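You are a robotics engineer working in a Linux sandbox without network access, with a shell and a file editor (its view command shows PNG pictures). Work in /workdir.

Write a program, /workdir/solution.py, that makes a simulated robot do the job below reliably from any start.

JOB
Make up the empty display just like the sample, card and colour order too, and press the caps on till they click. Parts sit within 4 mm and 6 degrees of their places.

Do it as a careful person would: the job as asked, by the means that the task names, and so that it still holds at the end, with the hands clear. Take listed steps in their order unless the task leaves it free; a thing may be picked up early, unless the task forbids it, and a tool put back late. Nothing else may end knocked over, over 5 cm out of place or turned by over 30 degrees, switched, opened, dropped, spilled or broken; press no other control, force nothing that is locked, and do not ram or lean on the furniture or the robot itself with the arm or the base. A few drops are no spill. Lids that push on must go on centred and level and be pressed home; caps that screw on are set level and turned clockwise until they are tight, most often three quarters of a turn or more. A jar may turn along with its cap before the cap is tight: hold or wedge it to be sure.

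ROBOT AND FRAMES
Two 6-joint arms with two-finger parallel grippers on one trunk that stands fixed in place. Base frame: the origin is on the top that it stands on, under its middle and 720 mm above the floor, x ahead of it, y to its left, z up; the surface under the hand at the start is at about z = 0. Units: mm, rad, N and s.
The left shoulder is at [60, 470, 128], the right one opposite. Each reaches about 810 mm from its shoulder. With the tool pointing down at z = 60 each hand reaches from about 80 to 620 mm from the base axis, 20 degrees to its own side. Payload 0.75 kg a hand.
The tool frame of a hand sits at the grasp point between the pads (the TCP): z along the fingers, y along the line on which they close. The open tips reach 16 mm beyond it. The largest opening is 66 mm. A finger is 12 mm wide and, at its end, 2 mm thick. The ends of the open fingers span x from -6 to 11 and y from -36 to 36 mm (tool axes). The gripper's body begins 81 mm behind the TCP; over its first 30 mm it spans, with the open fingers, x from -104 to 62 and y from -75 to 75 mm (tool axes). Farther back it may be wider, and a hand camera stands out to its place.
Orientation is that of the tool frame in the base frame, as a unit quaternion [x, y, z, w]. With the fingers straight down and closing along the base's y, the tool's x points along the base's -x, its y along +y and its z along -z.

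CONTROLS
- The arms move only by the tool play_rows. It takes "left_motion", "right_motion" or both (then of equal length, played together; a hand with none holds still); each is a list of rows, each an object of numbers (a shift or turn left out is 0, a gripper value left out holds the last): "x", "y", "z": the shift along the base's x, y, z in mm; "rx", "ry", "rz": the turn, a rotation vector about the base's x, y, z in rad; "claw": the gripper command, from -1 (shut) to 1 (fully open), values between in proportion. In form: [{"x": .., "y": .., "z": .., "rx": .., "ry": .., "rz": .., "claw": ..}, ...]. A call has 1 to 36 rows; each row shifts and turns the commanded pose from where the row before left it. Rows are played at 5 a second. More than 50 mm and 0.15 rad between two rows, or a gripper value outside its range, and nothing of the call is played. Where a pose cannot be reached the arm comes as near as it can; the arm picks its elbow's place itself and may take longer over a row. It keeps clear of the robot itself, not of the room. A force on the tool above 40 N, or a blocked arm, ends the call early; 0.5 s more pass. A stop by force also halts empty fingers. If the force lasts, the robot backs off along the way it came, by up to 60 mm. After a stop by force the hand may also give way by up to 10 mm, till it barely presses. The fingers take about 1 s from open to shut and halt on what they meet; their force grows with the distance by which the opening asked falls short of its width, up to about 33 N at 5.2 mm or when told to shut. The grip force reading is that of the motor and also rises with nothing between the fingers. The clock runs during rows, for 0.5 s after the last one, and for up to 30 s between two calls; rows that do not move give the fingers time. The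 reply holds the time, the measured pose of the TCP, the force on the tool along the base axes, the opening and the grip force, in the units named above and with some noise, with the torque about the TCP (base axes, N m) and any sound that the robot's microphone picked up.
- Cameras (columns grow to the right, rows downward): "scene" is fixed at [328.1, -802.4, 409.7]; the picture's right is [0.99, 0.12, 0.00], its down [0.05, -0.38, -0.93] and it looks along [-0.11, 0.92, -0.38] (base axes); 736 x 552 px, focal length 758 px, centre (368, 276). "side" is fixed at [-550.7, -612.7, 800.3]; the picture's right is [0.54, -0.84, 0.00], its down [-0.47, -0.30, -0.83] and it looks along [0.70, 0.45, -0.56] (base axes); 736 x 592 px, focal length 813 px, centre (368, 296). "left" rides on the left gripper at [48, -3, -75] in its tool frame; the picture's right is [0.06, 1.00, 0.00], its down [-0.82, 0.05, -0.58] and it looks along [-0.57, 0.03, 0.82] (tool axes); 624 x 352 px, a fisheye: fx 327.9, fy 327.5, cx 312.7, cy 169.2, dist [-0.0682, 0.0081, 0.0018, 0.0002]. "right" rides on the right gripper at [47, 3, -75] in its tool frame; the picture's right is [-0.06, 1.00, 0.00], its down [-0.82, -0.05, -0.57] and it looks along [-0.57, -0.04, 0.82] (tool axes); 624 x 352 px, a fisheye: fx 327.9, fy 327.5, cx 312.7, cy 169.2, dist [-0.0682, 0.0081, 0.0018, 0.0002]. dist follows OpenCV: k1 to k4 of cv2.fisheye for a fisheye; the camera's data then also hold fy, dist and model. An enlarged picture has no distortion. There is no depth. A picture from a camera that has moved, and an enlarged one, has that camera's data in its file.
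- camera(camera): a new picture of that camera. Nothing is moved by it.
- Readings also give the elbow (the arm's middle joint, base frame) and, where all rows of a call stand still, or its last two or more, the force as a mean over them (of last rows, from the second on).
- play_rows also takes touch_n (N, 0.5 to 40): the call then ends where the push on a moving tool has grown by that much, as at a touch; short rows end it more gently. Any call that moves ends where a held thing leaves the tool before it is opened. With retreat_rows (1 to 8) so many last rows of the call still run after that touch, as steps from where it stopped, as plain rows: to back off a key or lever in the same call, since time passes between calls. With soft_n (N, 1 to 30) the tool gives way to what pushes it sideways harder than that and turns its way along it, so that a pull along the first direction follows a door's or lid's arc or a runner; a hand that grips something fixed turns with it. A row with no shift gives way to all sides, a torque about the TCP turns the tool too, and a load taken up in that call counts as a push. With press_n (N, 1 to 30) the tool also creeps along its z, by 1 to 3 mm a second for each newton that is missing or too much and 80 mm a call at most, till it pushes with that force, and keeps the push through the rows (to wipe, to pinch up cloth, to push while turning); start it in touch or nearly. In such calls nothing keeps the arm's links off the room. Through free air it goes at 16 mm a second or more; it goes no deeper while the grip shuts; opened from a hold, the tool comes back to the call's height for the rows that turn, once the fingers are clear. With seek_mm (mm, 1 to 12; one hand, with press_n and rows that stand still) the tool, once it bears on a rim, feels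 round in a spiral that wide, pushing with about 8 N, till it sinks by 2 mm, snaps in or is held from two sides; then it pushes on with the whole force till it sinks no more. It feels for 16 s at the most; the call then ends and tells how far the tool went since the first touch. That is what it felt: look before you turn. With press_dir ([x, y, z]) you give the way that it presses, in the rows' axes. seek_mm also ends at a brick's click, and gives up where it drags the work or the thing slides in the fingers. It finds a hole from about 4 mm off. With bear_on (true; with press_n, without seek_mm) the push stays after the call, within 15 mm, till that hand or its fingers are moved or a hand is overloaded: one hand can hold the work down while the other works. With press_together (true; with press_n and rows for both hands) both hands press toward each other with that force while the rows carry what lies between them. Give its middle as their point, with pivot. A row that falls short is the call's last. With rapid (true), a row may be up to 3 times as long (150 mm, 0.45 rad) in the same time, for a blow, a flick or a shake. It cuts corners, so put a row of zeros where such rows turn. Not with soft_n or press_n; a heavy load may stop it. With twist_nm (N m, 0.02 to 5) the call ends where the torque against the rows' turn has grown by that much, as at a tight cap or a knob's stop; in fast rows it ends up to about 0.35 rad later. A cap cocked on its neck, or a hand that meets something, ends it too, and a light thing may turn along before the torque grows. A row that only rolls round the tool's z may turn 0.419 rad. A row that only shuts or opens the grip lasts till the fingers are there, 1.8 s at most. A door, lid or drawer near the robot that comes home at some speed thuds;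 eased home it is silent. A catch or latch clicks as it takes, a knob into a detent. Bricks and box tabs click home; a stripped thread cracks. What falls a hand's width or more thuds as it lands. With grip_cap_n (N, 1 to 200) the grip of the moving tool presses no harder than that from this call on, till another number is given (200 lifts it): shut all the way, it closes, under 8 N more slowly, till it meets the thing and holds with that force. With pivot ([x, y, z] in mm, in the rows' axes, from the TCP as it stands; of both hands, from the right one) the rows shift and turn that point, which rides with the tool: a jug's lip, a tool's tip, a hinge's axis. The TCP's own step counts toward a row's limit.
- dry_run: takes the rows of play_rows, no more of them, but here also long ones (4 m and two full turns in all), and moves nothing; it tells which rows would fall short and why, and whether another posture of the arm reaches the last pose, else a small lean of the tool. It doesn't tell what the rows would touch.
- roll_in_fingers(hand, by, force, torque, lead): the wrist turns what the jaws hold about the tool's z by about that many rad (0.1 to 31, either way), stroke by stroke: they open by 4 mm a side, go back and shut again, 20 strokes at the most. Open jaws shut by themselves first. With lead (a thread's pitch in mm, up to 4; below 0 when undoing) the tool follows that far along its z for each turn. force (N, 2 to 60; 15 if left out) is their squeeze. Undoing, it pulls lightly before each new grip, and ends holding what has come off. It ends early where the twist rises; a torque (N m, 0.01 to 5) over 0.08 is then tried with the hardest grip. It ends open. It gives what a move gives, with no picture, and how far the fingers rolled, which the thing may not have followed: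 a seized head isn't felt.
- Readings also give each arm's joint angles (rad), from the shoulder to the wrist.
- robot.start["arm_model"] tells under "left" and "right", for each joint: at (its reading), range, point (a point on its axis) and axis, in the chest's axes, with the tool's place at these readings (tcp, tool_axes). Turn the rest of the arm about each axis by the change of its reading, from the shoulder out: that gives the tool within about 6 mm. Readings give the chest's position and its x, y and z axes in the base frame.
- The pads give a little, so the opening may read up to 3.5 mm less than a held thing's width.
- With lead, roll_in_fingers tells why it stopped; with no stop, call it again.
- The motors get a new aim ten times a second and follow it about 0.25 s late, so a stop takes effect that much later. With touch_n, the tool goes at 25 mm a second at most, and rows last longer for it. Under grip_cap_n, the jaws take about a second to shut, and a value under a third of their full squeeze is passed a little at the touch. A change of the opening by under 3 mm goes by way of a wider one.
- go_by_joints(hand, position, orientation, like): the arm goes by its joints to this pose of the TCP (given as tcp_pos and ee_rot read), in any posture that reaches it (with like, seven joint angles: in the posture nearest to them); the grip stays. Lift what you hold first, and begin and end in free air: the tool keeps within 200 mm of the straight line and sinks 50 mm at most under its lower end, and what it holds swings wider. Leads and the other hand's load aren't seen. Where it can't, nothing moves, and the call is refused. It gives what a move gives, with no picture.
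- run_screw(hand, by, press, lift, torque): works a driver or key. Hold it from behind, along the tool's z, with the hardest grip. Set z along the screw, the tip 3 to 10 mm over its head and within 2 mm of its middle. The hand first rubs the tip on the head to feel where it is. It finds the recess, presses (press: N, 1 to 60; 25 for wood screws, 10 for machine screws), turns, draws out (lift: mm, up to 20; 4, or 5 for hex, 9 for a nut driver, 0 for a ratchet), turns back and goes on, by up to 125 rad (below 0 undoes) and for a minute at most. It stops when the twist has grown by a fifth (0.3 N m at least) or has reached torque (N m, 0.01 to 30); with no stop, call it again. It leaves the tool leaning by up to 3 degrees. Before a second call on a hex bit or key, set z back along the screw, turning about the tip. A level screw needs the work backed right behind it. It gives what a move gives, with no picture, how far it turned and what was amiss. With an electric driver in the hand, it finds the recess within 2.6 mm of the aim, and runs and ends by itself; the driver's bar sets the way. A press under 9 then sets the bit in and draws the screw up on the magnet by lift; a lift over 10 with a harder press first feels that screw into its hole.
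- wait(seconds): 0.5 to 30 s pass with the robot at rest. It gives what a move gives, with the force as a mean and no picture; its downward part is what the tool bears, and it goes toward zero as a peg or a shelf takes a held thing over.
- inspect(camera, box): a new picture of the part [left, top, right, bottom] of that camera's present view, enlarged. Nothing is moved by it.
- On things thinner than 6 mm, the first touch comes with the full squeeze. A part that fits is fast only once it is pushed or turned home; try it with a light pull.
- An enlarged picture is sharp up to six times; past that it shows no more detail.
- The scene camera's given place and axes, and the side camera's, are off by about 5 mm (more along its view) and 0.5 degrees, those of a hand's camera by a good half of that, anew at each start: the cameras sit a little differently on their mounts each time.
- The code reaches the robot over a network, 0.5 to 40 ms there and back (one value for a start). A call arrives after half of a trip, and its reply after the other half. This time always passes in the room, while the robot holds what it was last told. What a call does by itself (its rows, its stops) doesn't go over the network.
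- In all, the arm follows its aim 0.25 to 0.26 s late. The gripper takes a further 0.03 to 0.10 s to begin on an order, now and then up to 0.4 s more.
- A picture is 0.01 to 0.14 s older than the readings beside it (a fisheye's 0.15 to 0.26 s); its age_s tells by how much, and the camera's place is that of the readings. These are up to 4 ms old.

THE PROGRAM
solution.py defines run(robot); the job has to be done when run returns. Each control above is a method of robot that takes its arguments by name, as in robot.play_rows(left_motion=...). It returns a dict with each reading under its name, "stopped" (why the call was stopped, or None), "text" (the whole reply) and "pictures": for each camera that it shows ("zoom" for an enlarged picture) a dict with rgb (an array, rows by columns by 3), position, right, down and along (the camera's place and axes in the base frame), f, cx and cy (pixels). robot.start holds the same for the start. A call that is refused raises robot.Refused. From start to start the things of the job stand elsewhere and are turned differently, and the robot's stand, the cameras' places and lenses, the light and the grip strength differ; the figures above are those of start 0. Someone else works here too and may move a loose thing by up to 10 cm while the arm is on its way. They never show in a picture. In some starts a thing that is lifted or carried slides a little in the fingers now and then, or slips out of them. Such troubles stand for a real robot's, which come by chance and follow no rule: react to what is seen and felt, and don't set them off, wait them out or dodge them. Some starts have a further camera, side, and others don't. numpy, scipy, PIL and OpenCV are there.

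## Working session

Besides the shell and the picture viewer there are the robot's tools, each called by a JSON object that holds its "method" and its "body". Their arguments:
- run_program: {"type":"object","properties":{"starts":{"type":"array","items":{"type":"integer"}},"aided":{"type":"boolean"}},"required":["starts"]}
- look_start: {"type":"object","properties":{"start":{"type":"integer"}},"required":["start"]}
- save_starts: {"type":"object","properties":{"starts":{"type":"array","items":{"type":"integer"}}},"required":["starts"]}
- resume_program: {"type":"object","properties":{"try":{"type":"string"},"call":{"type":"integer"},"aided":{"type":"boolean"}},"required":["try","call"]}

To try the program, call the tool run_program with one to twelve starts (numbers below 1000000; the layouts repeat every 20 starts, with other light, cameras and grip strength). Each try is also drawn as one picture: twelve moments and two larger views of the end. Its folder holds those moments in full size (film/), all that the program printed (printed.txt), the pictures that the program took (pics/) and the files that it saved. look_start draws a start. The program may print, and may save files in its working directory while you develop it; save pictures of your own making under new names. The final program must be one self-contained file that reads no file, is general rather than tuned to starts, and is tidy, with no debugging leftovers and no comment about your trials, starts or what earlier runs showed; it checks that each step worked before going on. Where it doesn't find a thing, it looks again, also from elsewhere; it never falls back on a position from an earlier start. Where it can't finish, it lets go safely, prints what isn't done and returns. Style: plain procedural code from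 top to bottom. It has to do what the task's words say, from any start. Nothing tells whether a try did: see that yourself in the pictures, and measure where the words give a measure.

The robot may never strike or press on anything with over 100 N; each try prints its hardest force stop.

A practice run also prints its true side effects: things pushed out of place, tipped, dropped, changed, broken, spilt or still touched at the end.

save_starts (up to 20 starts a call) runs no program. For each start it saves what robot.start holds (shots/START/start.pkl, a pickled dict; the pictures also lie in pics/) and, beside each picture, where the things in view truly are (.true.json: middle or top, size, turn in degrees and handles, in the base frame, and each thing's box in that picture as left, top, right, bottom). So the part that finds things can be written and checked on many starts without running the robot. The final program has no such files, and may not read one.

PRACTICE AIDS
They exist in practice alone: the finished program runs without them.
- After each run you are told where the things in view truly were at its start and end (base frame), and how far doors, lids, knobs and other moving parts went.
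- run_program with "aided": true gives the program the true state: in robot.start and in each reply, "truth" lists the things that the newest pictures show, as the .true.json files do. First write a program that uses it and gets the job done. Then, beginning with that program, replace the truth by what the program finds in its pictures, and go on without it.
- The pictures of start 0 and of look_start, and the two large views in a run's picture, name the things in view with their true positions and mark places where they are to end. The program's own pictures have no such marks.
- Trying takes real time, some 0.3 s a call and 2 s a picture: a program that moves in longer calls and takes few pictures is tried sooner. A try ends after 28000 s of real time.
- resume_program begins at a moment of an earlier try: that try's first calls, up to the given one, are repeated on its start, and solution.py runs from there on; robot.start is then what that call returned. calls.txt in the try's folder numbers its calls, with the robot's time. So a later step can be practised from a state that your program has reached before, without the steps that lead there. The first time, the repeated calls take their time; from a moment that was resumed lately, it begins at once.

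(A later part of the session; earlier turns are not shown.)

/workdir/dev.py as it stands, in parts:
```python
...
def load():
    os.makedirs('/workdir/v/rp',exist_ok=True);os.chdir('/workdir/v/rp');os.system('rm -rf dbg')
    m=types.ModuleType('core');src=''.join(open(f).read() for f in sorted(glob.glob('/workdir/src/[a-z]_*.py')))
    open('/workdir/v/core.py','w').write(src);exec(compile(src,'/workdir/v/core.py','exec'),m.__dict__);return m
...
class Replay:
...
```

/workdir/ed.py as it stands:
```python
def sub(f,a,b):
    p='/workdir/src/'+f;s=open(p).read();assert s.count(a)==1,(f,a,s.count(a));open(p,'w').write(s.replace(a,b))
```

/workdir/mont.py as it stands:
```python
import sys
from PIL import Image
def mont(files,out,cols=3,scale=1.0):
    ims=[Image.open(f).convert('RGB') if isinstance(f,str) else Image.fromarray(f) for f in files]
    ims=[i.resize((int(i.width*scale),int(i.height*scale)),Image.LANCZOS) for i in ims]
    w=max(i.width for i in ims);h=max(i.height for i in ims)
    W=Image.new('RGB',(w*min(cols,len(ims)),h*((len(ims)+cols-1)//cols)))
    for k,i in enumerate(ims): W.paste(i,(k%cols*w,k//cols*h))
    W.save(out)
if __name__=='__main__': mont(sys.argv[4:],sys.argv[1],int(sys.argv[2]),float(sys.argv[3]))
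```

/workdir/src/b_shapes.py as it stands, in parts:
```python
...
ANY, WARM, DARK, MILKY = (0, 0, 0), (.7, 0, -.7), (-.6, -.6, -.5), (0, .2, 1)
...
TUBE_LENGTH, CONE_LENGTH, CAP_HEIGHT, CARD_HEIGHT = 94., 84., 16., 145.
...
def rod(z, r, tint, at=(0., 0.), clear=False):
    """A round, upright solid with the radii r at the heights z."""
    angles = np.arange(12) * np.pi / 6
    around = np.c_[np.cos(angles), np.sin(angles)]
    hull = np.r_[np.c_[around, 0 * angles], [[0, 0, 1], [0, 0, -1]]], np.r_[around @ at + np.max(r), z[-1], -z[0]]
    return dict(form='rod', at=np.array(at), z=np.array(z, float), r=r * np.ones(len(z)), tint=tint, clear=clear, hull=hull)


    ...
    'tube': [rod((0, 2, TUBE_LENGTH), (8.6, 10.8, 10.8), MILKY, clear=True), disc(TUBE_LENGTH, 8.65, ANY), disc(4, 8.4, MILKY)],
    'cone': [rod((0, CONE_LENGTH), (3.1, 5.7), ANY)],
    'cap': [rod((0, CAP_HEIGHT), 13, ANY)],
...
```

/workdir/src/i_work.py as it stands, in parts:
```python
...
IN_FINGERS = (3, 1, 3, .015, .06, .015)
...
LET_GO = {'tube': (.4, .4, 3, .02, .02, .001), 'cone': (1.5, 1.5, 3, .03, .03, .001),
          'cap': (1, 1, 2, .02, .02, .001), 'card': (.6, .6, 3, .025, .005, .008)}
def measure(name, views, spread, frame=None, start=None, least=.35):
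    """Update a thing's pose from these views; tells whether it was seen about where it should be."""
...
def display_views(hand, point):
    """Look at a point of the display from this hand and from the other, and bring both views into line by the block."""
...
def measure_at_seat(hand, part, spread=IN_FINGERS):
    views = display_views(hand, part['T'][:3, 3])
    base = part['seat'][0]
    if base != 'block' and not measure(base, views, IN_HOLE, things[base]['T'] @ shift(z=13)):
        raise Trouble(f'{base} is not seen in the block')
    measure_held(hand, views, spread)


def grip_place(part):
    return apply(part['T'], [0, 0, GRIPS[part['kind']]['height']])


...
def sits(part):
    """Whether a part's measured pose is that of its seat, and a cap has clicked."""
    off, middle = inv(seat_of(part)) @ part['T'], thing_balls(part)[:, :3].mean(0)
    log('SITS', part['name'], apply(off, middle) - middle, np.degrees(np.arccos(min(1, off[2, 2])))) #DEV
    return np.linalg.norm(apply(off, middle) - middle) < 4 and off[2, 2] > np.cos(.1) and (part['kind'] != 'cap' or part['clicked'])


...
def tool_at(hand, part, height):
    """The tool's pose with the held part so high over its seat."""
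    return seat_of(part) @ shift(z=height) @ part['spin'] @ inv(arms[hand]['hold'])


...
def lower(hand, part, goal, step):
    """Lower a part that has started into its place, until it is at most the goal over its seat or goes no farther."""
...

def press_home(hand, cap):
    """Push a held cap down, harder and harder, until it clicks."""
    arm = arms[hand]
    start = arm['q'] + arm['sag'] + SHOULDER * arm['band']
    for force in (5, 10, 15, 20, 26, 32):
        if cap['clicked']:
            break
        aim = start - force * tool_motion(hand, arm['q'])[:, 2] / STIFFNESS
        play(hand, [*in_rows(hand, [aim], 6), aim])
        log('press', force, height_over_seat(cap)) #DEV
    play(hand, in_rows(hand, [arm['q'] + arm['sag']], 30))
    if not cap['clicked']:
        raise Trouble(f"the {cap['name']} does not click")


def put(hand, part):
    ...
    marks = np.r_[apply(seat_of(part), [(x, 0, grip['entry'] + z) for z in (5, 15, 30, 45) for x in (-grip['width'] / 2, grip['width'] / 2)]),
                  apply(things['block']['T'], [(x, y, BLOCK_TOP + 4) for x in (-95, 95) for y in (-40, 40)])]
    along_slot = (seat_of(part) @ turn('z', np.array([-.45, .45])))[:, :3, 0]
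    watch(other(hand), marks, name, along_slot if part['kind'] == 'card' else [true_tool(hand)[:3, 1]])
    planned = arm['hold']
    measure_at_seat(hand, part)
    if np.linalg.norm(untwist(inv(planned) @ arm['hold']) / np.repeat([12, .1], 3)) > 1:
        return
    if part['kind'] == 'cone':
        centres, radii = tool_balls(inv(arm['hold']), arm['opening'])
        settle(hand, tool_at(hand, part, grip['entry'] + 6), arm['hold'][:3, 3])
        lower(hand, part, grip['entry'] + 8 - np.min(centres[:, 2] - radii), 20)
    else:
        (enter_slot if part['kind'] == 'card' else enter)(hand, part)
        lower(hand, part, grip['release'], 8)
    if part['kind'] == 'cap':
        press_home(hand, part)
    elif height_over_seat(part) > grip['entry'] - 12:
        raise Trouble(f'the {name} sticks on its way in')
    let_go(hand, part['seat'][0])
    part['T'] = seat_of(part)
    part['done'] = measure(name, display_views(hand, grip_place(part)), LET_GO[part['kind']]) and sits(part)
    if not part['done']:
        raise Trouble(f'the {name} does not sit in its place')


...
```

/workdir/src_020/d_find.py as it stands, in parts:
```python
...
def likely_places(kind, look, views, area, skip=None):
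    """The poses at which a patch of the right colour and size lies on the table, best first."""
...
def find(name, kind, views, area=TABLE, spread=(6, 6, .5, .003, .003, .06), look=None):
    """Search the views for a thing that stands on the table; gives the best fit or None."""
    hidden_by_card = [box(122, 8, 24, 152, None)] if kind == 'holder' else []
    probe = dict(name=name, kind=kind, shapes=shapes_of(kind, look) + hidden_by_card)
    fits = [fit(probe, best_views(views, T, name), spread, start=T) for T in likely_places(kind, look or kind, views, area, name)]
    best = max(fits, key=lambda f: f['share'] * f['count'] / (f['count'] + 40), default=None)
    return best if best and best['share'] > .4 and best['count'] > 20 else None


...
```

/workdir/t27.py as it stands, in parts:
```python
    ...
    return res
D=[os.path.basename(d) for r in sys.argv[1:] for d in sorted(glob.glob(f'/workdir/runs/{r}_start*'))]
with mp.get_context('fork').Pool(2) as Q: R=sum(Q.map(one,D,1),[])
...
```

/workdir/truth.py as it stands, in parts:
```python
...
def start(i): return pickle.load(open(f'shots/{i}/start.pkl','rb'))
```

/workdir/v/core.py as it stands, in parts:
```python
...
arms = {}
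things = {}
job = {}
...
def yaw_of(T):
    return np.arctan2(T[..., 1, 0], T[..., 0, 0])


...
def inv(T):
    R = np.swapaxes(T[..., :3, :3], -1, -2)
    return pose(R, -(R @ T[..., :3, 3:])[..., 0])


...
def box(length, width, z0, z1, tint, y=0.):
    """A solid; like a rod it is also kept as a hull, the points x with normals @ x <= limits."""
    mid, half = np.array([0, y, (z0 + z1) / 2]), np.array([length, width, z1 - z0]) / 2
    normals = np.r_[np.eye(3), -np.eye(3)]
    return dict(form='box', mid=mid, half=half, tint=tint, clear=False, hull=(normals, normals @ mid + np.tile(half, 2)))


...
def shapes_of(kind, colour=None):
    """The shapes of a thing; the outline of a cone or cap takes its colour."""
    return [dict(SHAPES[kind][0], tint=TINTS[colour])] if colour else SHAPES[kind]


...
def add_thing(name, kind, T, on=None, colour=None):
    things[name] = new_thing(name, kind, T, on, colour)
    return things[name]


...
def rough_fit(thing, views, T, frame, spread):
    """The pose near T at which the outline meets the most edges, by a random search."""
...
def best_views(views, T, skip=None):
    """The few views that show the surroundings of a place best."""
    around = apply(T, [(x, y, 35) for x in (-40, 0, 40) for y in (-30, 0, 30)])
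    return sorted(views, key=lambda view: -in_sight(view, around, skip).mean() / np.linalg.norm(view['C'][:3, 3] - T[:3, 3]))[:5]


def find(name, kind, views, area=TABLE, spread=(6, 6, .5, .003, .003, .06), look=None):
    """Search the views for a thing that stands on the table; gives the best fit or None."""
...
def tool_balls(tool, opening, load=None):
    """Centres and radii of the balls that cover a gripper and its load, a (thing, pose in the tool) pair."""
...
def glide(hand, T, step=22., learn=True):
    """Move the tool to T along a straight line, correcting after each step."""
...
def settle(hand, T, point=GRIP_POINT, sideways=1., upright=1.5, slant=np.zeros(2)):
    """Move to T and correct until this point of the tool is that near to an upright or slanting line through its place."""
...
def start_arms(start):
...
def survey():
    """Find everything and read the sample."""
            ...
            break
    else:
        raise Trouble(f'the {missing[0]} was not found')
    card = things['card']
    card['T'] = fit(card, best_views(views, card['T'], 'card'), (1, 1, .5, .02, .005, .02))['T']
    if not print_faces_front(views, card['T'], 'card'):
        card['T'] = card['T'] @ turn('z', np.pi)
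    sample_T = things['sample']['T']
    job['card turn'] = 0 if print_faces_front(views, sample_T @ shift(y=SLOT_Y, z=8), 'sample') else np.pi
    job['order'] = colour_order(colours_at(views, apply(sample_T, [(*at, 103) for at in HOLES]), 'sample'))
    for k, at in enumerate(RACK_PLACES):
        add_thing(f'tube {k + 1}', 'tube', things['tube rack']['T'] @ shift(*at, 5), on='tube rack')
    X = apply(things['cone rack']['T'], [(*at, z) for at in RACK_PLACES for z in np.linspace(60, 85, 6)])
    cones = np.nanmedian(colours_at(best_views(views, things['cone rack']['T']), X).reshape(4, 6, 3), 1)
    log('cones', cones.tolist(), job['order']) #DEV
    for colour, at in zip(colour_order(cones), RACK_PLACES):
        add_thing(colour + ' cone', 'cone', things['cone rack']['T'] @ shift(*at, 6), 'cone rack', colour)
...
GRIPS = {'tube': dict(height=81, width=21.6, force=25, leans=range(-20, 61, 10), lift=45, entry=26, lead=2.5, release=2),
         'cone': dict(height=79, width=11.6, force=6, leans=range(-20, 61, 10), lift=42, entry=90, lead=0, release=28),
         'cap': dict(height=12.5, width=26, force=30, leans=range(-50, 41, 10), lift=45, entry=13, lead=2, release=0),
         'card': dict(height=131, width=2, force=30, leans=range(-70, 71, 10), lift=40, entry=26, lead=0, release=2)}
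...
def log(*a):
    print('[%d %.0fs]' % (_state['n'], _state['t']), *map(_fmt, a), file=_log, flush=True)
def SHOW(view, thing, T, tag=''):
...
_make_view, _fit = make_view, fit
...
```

```bash
cd /workdir && export OMP_NUM_THREADS=1 OPENBLAS_NUM_THREADS=1; python3 - <<'E'
from ed import sub
sub('b_shapes.py', "rod((0, CONE_LENGTH), (3.1, 5.7), ANY)", "rod((0, CONE_LENGTH), (3.15, 5.65), ANY)")
sub('i_work.py', '''    if part['kind'] == 'cone':
        centres, radii = tool_balls(inv(arm['hold']), arm['opening'])
        settle(hand, tool_at(hand, part, grip['entry'] + 6), arm['hold'][:3, 3])
        lower(hand, part, grip['entry'] + 8 - np.min(centres[:, 2] - radii), 20)
    else:
''', '''    if part['kind'] == 'cone':
        feed_in(hand, part)
    else:
''')
sub('i_work.py', '''def press_home(hand, cap):''', '''def feed_in(hand, cone):
    """Lower a cone into its tube until the fingers are just over the rim."""
    arm, entry = arms[hand], GRIPS['cone']['entry']
    glide(hand, tool_at(hand, cone, entry + 10))
    measure_at_seat(hand, cone, np.array(IN_FINGERS) / 2)
    settle(hand, tool_at(hand, cone, entry + 6), arm['hold'][:3, 3])
    centres, radii = tool_balls(inv(arm['hold']), arm['opening'])
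    lower(hand, cone, entry + 8 - np.min(centres[:, 2] - radii), 20)


def press_home(hand, cap):''')
sub('i_work.py', '''    part['done'] = measure(name, display_views(hand, grip_place(part)), LET_GO[part['kind']]) and sits(part)
''', '''    part['done'] = measure(name, display_views(hand, grip_place(part)), LET_GO[part['kind']], least=.45) and sits(part)
''')
E
python3 build.py; python3 t23.py d cone 2; cat t18.py | head -30
```

```text
1761 lines
cone 128 plain: lat [0.8 1.9 2.5] >4: 0 z>6: 1 trouble 0 | slid: lat>3: 0.008 lat>6: 0.004 z>4: 0.035 trouble 0.000
     [('17s1', 209, 0.5)]
time 34
import glob,re,sys,numpy as np,json
from truth import truth
for f in sorted(glob.glob(f'runs/{sys.argv[1]}_start*/log.txt')):
    s=int(re.search(r'start(\d+)',f).group(1))
    l=[l for l in open(f) if ' things ' in l]
    if not l: print(s,'no survey'); continue
    th=eval(l[0].split(' things ')[1]); tr=truth(s%20)
    tr=tr.values() if isinstance(tr,dict) else tr
    out=[]
    for t in tr:
        n={'display block':'block','card holder':'holder','header card':'card','sample display':'sample'}.get(t['name'],t['name'])
        if 'tube'==n[-4:]: continue
        d=np.linalg.norm(np.array(th[n][:2])-t['centre'][:2]) if n in th else 999
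        if d>4 and n!='sample': out.append('%s %.0f'%(n,d))
    print(s,out)
```

```bash
cd /workdir && export OMP_NUM_THREADS=1 OPENBLAS_NUM_THREADS=1; cat > t30.py <<'E'
"replay the first survey with the present code and compare with the logged result"
from dev import *
import multiprocessing as mp
cv2.setNumThreads(1)
K=load();K.SHOW=lambda *a,**k:None;K.fit=K._fit
def one(d):
    L=[];K.log=lambda *a:L.append(a)
    old=eval([l for l in open(f'/workdir/runs/{d}/log.txt') if ' things ' in l][0].split(' things ')[1])
    for s in (K.arms,K.things,K.job): s.clear()
    r=Replay(d);K.job.update(robot=r,surveys=0);K.start_arms(r.start)
    try: K.survey()
    except BaseException as e: return d,'FAIL',repr(e)
    dd={n:np.linalg.norm(K.things[n]['T'][:3,3]-p) if n in K.things else 999 for n,p in old.items()}
    return d,'max %.1f %s'%(max(dd.values()),max(dd,key=dd.get)),'min share %.2f'%min(a[2] if not isinstance(a[2],tuple) else a[2][0] for a in L if a[0]=='find' and a[2]),[round(float(a[2]),2) for a in L if a[0]=='mount'],K.job['order']==['brown','pink','white','green'],K.job['card turn']
D=[os.path.basename(d) for r in sys.argv[1:] for d in sorted(glob.glob(f'/workdir/runs/{r}_start*'))]
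with mp.get_context('fork').Pool(2) as Q:
    for r in Q.imap(one,D): print(*r)
E
time python3 t30.py 018 021
```

```text
018_start10 max 3.1 brown cone min share 0.65 [1.0, 1.0] True 0
018_start11 max 0.6 card min share 0.66 [1.0, 1.0] True 0
018_start12 max 0.4 pink cap min share 0.58 [1.0, 1.0] True 0
018_start13 max 0.7 pink cap min share 0.69 [1.0, 1.0] True 0
018_start14 max 0.6 green cap min share 0.62 [1.0, 1.0] True 0
018_start15 max 0.5 card min share 0.66 [1.0, 1.0] True 0
018_start16 max 0.3 card min share 0.70 [1.0, 1.0] True 0
018_start17 max 0.3 card min share 0.59 [1.0, 1.0] True 0
018_start18 max 0.8 holder min share 0.61 [1.0, 1.0] True 0
018_start19 max 0.3 pink cap min share 0.58 [1.0, 1.0] True 0
018_start22 max 0.2 brown cone min share 0.66 [1.0, 1.0] True 0
018_start9 max 0.4 card min share 0.62 [1.0, 1.0] True 0
021_start20 max 0.4 card min share 0.66 [1.0, 1.0] True 0
021_start21 max 0.2 card min share 0.61 [1.0, 1.0] True 0
021_start23 max 0.4 white cap min share 0.58 [1.0, 1.0] True 0
021_start24 max 52.2 holder min share 0.43 [1.0, 1.0] True 0
021_start25 max 0.5 green cap min share 0.67 [1.0, 1.0] True 0
021_start26 max 0.2 brown cap min share 0.61 [1.0, 1.0] True 0
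021_start27 max 2.6 holder min share 0.50 [1.0, 1.0] True 0
021_start28 max 0.2 card min share 0.78 [1.0, 1.0] True 0
021_start29 max 0.2 white cap min share 0.69 [1.0, 1.0] True 0
021_start30 max 0.3 green cap min share 0.42 [1.0, 0.96] True 0
021_start31 max 0.3 card min share 0.65 [1.0, 1.0] True 0
021_start32 max 0.3 green cap min share 0.73 [1.0, 1.0] True 0
real	6m55.470s
user	13m4.982s
sys	0m3.469s
```

```bash
cd /workdir && export OMP_NUM_THREADS=1 OPENBLAS_NUM_THREADS=1; for s in 24 27 30; do grep -E "find|calib|things" runs/021_start$s/log.txt | cut -c1-330; done; cat > t31.py <<'E'
"replay the survey verbosely and show the found thing: t31.py run name"
from dev import *
K=load();SHOW=K.SHOW;K.SHOW=lambda *a,**k:None;K.log=lambda *a:print(*map(K._fmt,a))
name=sys.argv[2];find=K.find
def fit(th,views,spread,frame=None,start=None):
    r=K._fit(th,views,spread,frame,start)
    if th['name']==name and len(views)>1: print('   cand',start[:2,3],K.yaw_of(start)*57.3,'->',r['T'][:2,3],K.yaw_of(r['T'])*57.3,r['share'],r['count'])
    return r
def f(n,kind,views,*a,**k):
    r=find(n,kind,views,*a,**k)
    if n==name and r:
        for v in K.best_views(views,r['T'],n): SHOW(v,dict(name=n,kind=kind,shapes=K.shapes_of(kind,k.get('look'))),r['T'])
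    return r
K.fit=fit;K.find=f
r=Replay(sys.argv[1]);K.job.update(robot=r,surveys=0);K.start_arms(r.start);K.survey()
E
python3 t31.py 021_start24 holder | cut -c1-200; python3 mont.py v/m.jpg 3 0.8 v/rp/dbg/*
```

```text
[40 74s] calibrated (1 1 1 0 0 0 0 1 1 1 0 0 1 1) 8 8
[40 74s] find sample 0.66 1057
[40 74s] find cone rack 0.80 370
[40 74s] find holder 0.41 294
[40 74s] find tube rack 0.77 593
[40 74s] calibrated (1 1 1 1 1 1 1 1 1 1 1 1 1 1) 46 46
[40 74s] calibrated (1 1 1 1 1 1 1 1 1 1 1 1 1 1) 45 45
[40 74s] calibrated (1 1 1 1 1 1 1 1 1 1 1 1 1 1) 45 45
[40 74s] find brown (0.97 155)
[40 74s] find pink (0.95 137)
[40 74s] find white (0.99 158)
[40 74s] find green (0.84 147)
[40 74s] things {'block': [427.2, 6.6, 0.0], 'sample': [629.8, -53.3, 0.0], 'cone rack': [360.6, -220.5, 0.0], 'holder': [395.1, 201.0, 0.0], 'tube rack': [269.1, 201.8, 0.0], 'card': [395.5, 200.1, 6.0], 'tube 1': [235.7, 190.1, 5.0], 'tube 2': [280.9, 168.5, 5.0], 'tube 3': [257.3, 235.2, 5.0], 'tube 4': [302.4, 213.6, 5.0], '
[40 75s] calibrated (0 0 1 0 0 0 0 0 1 0 1 1 0 0) 6 4
[40 75s] find sample 0.62 328
[40 75s] find cone rack 0.81 253
[40 75s] find tube rack 0.66 515
[40 75s] calibrated (1 1 1 1 1 1 1 1 1 1 1 1 1 1) 49 47
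[40 75s] find holder 0.81 352
[40 75s] calibrated (1 1 1 1 1 1 1 1 1 1 1 1 1 1) 58 58
[40 75s] calibrated (1 1 1 1 1 1 1 1 1 1 1 1 1 1) 59 59
[40 75s] find brown (0.95 150)
[40 75s] find pink (0.91 154)
[40 75s] find white (0.93 150)
[40 75s] find green (0.95 155)
[40 75s] things {'block': [235.2, -17.1, 0.0], 'sample': [623.2, -66.9, 0.0], 'cone rack': [406.2, -189.9, 0.0], 'tube rack': [210.8, 115.7, 0.0], 'holder': [431.1, 226.8, 0.0], 'card': [431.6, 226.8, 5.9], 'tube 1': [184.5, 92.0, 5.0], 'tube 2': [234.5, 89.4, 5.0], 'tube 3': [187.2, 142.0, 5.0], 'tube 4': [237.2, 139.3, 5.0], '
[40 74s] calibrated (1 1 1 1 1 1 1 0 0 0 0 0 1 0) 11 8
[40 74s] find sample 0.58 1033
[40 74s] find cone rack 0.43 363
[40 74s] find holder 0.90 295
[40 74s] find tube rack 0.82 571
[40 74s] calibrated (1 1 1 1 1 1 1 1 0 1 1 1 1 1) 45 45
[40 74s] calibrated (1 1 1 1 1 1 1 1 1 1 1 1 1 1) 55 55
[40 74s] calibrated (1 1 1 1 1 1 1 1 1 1 1 1 1 1) 55 55
[40 74s] find brown (0.85 155)
[40 74s] find pink (0.93 155)
[40 74s] find white (0.93 149)
[40 74s] find green (0.90 147)
[40 74s] things {'block': [320.0, 116.5, 0.0], 'sample': [625.5, 42.9, 0.0], 'cone rack': [379.2, -190.7, 0.0], 'holder': [500.9, 257.3, 0.0], 'tube rack': [352.9, 326.3, 0.0], 'card': [500.9, 257.3, 6.1], 'tube 1': [322.1, 309.0, 5.0], 'tube 2': [370.2, 295.5, 5.0], 'tube 3': [335.6, 357.2, 5.0], 'tube 4': [383.7, 343.6, 5.0], 
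mount left 1.00 [ 0.74 -0.86  6.66 -0.    0.    0.  ]
mount right 1.00 [ 2.76  2.22  0.58 -0.   -0.    0.  ]
calibrated (1 1 1 0 0 0 0 1 1 1 0 0 1 1) 8 8
find sample 0.64 904
find cone rack 0.80 327
   cand [386. 189.] 105.00773444623883 -> [393.41 196.66] 100.78196596634673 0.35856573705179284 251
   cand [380. 234.] 82.50607706490193 -> [393.45 232.02] 88.14506875155273 0.3252032520325203 246
   cand [395. 144.] 97.5071819857932 -> [398.6  143.32] 93.74743581681079 0.4296875 256
find holder 0.43 256
find tube rack 0.78 535
calibrated (1 1 1 1 1 1 1 1 1 1 1 1 1 1) 46 46
calibrated (1 1 1 1 1 1 1 1 1 1 1 1 1 1) 47 47
calibrated (1 1 1 1 1 1 1 1 1 1 1 1 1 1) 47 47
print card (0.10 0.19)
print sample (0.42 0.10)
cones ((0.35 0.33 -0.31) (-0.16 0.28 0.47) (0.49 0.47 0.06) (0.79 0.05 0.03)) (brown pink white green)
find brown (0.96 137)
find pink (0.90 118)
find white (0.99 140)
find green (0.84 130)
things {'block': [427.4, 6.7, 0.0], 'sample': [630.1, -53.2, 0.0], 'cone rack': [360.7, -220.4, 0.0], 'holder': [398.7, 149.0, 0.0], 'tube rack': [269.3, 201.9, 0.0], 'card': [399.1, 149.0, 6.1], 'tub
```

View /workdir/v/m.jpg

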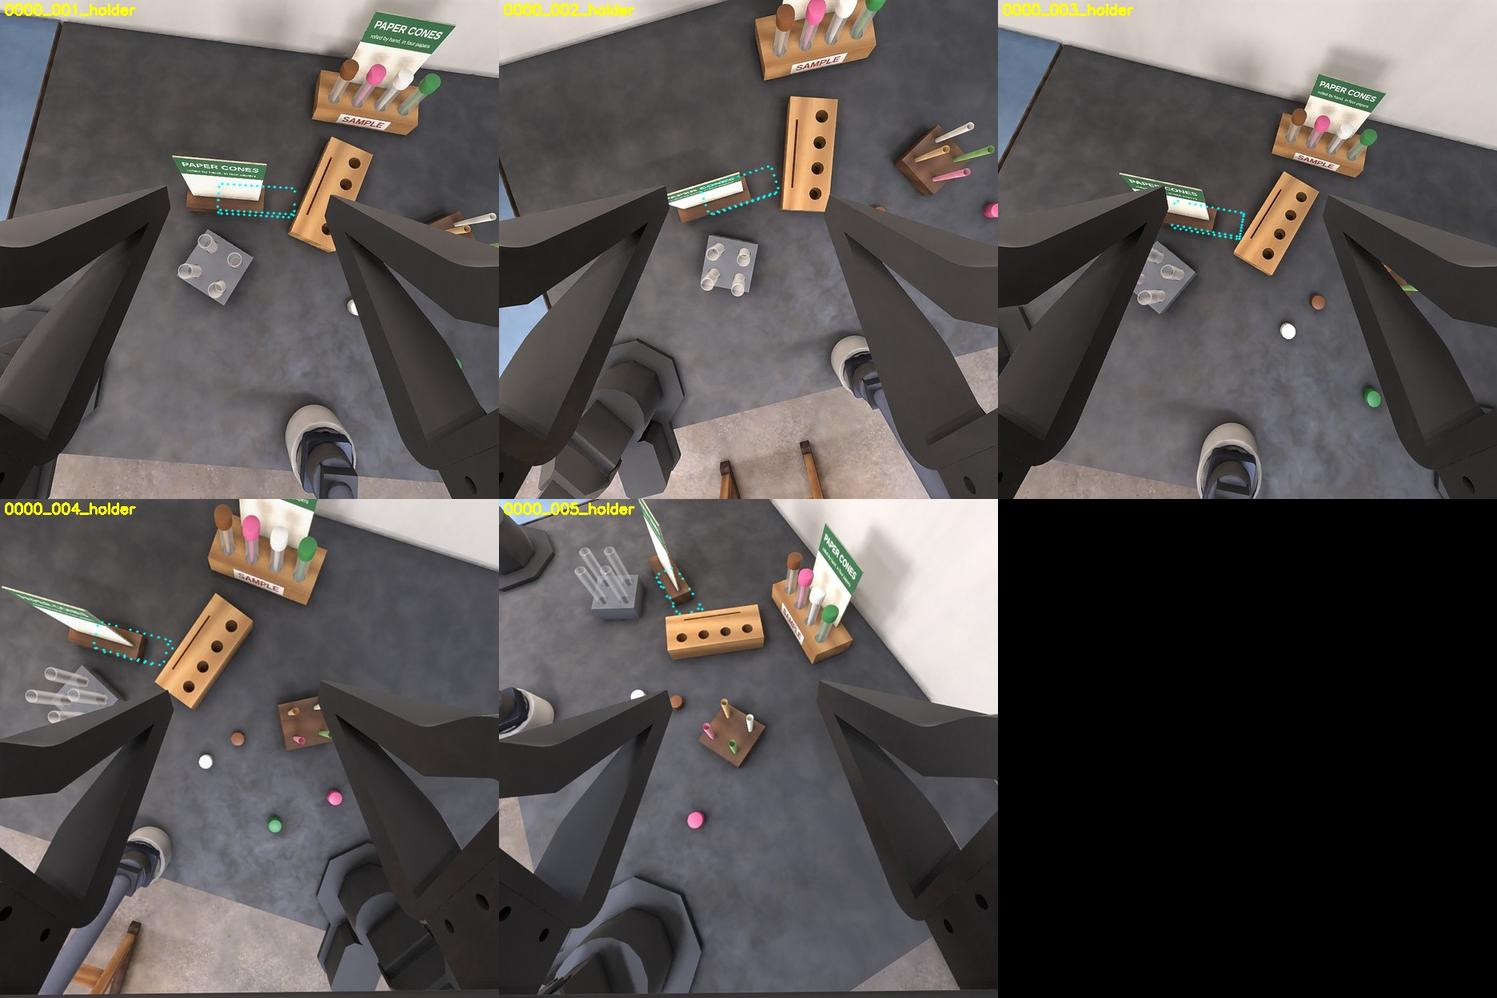

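```bash
cd /workdir && export OMP_NUM_THREADS=1 OPENBLAS_NUM_THREADS=1; python3 - <<'E'
from ed import sub
sub('d_find.py', '''    hidden_by_card = [box(122, 8, 24, 152, None)] if kind == 'holder' else []
    probe = dict(name=name, kind=kind, shapes=shapes_of(kind, look) + hidden_by_card)
    fits = [fit(probe, best_views(views, T, name), spread, start=T) for T in likely_places(kind, look or kind, views, area, name)]
''', '''    card = [box(120, 2, 24, 151, ANY)] if kind == 'holder' else []
    probe, fits = dict(name=name, kind=kind, shapes=shapes_of(kind, look) + card), []
    for T in likely_places(kind, look or kind, views, area, name):
        near = best_views(views, T, name)
        fits.append(fit(probe, near, spread, start=rough_fit(probe, near, T, T, 2 * np.array(spread))))
''')
E
grep -n "def find_furniture" -A16 src/g_survey.py
cat > t32.py <<'E'
"replay the first survey; compare with the truth and print the final shares"
from dev import *
from truth import truth
import multiprocessing as mp
cv2.setNumThreads(1)
K=load();K.SHOW=lambda *a,**k:None;K.fit=K._fit
def one(d):
    L=[];K.log=lambda *a:L.append(a);t0=time.process_time()
    old=eval([l for l in open(f'/workdir/runs/{d}/log.txt') if ' things ' in l][0].split(' things ')[1])
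    for s in (K.arms,K.things,K.job): s.clear()
    r=Replay(d);K.job.update(robot=r,surveys=0);K.start_arms(r.start)
    V=[];sv=K.survey_views
    def s2():
        V.extend(sv());return list(V)
    K.survey_views=s2
    try: K.survey()
    except BaseException as e: return d,'FAIL',repr(e)
    finally: K.survey_views=sv
    t=time.process_time()-t0
    dd={n:np.linalg.norm(K.things[n]['T'][:3,3]-p) if n in K.things else 999 for n,p in old.items()}
    sh={n:K._fit(K.things[n],K.best_views(V,K.things[n]['T'],n),K.STANDING)['share'] for n in ('block','sample','cone rack','holder','tube rack')}
    return d,'max %.1f %s'%(max(dd.values()),max(dd,key=dd.get)),'|',' '.join('%s:%.2f'%(a[1][:4],a[2] if not isinstance(a[2],tuple) else a[2][0]) for a in L if a[0]=='find' and a[2]),'| final',' '.join('%.2f'%v for v in sh.values()),K.job['order']==['brown','pink','white','green'],K.job['card turn'],int(t)
D=[os.path.basename(d) for r in sys.argv[1:] for d in sorted(glob.glob(f'/workdir/runs/{r}*'))]
with mp.get_context('fork').Pool(2) as Q:
    for r in Q.imap(one,D): print(*r,flush=True)
E
time python3 t32.py 021
```

```text
73:def find_furniture(views):
74-    """Calibrate the arms and find the block, the sample, the racks and the card's holder; gives the names of those not found."""
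75-    names = ('block', 'sample', 'cone rack', 'holder', 'tube rack')
76-    if 'block' in things or first_calibration(views):
77-        for spread in ((12, 12, 8, .03, .03, .04), (4, 4, 3, .012, .012, .015), (2, 2, 2, .008, .008, .01)):
78-            for name in names:
79-                found = name not in things and find(name, name, [view for view in views if view.get('trusted')] or views)
80-                if found: log('find', name, found['share'], found['count']) #DEV
81-                if found:
82-                    add_thing(name, name, found['T'])
83-            if 'holder' in things and 'card' not in things:
84-                add_thing('card', 'card', things['holder']['T'] @ shift(z=6), on='holder')
85-            finer_calibration(views, spread)
86-    return [name for name in names if name not in things]
87-
88-
89-def survey():
021_start20 max 1.5 brown cap | samp:0.71 cone:0.81 hold:0.82 tube:0.76 brow:0.88 pink:0.95 whit:0.95 gree:0.89 | final 0.89 0.74 0.82 0.92 0.78 True 0 36
021_start21 max 0.8 green cap | samp:0.68 cone:0.76 hold:0.79 tube:0.79 brow:0.95 pink:0.93 whit:0.91 gree:0.92 | final 0.96 0.75 0.95 0.94 0.85 True 0 35
021_start23 max 1.4 brown cap | samp:0.70 cone:0.83 hold:0.60 tube:0.72 brow:0.95 pink:0.91 whit:0.99 gree:0.91 | final 0.97 0.71 0.95 0.82 0.79 True 0 35
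021_start24 max 1.4 holder | samp:0.65 cone:0.73 hold:0.73 tube:0.81 brow:0.96 pink:0.94 whit:0.99 gree:0.88 | final 0.89 0.68 0.89 0.77 0.80 True 0 34
021_start25 max 0.9 white cap | samp:0.69 cone:0.71 hold:0.84 tube:0.70 brow:0.93 pink:0.95 whit:0.94 gree:0.96 | final 0.93 0.68 0.82 0.84 0.76 True 0 35
021_start26 max 1.0 brown cap | samp:0.58 cone:0.85 hold:0.78 tube:0.78 brow:0.91 pink:0.98 whit:0.77 gree:0.96 | final 0.78 0.60 0.93 0.74 0.81 True 0 36
021_start27 max 50.2 tube 2 | samp:0.68 cone:0.76 hold:0.74 tube:0.72 brow:0.95 pink:0.93 whit:0.91 gree:0.93 | final 0.96 0.69 0.71 0.77 0.76 True 0 33
021_start28 max 0.7 white cap | samp:0.78 cone:0.80 hold:0.79 tube:0.87 brow:0.93 pink:0.92 whit:0.93 gree:0.94 | final 0.95 0.81 0.79 0.78 0.88 True 0 35
021_start29 max 1.4 brown cap | samp:0.75 cone:0.74 hold:0.75 tube:0.79 brow:0.99 pink:0.97 whit:0.86 gree:0.97 | final 0.97 0.68 0.85 0.79 0.87 True 0 34
021_start30 max 0.6 white cap | samp:0.68 cone:0.74 hold:0.73 tube:0.84 brow:0.84 pink:0.93 whit:0.92 gree:0.90 | final 0.86 0.70 0.95 0.89 0.86 True 0 34
021_start31 max 0.7 brown cap | samp:0.64 cone:0.93 hold:0.71 tube:0.78 brow:0.93 pink:0.97 whit:0.96 gree:0.95 | final 0.97 0.68 0.95 0.78 0.79 True 0 35
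021_start32 max 1.5 green cap | samp:0.68 cone:0.79 hold:0.61 tube:0.72 brow:1.00 pink:1.00 whit:0.86 gree:0.96 | final 0.87 0.71 0.74 0.76 0.86 True 0 34
real	3m43.860s
user	7m8.697s
sys	0m3.303s
```

```bash
cd /workdir && python3 - <<'E'
from ed import sub
sub('g_survey.py', '''        for spread in ((12, 12, 8, .03, .03, .04), (4, 4, 3, .012, .012, .015), (2, 2, 2, .008, .008, .01)):
''', '''        for least, spread in ((.55, (12, 12, 8, .03, .03, .04)), (.5, (4, 4, 3, .012, .012, .015)), (.45, (2, 2, 2, .008, .008, .01))):
''')
sub('g_survey.py', '''                if found:
                    add_thing(name, name, found['T'])
            if 'holder' ''', '''                if found and found['share'] > least:
                    add_thing(name, name, found['T'])
            if 'holder' ''')
E
python3 build.py; rm -rf src_022; cp -r src src_022
```

```text
1763 lines
```

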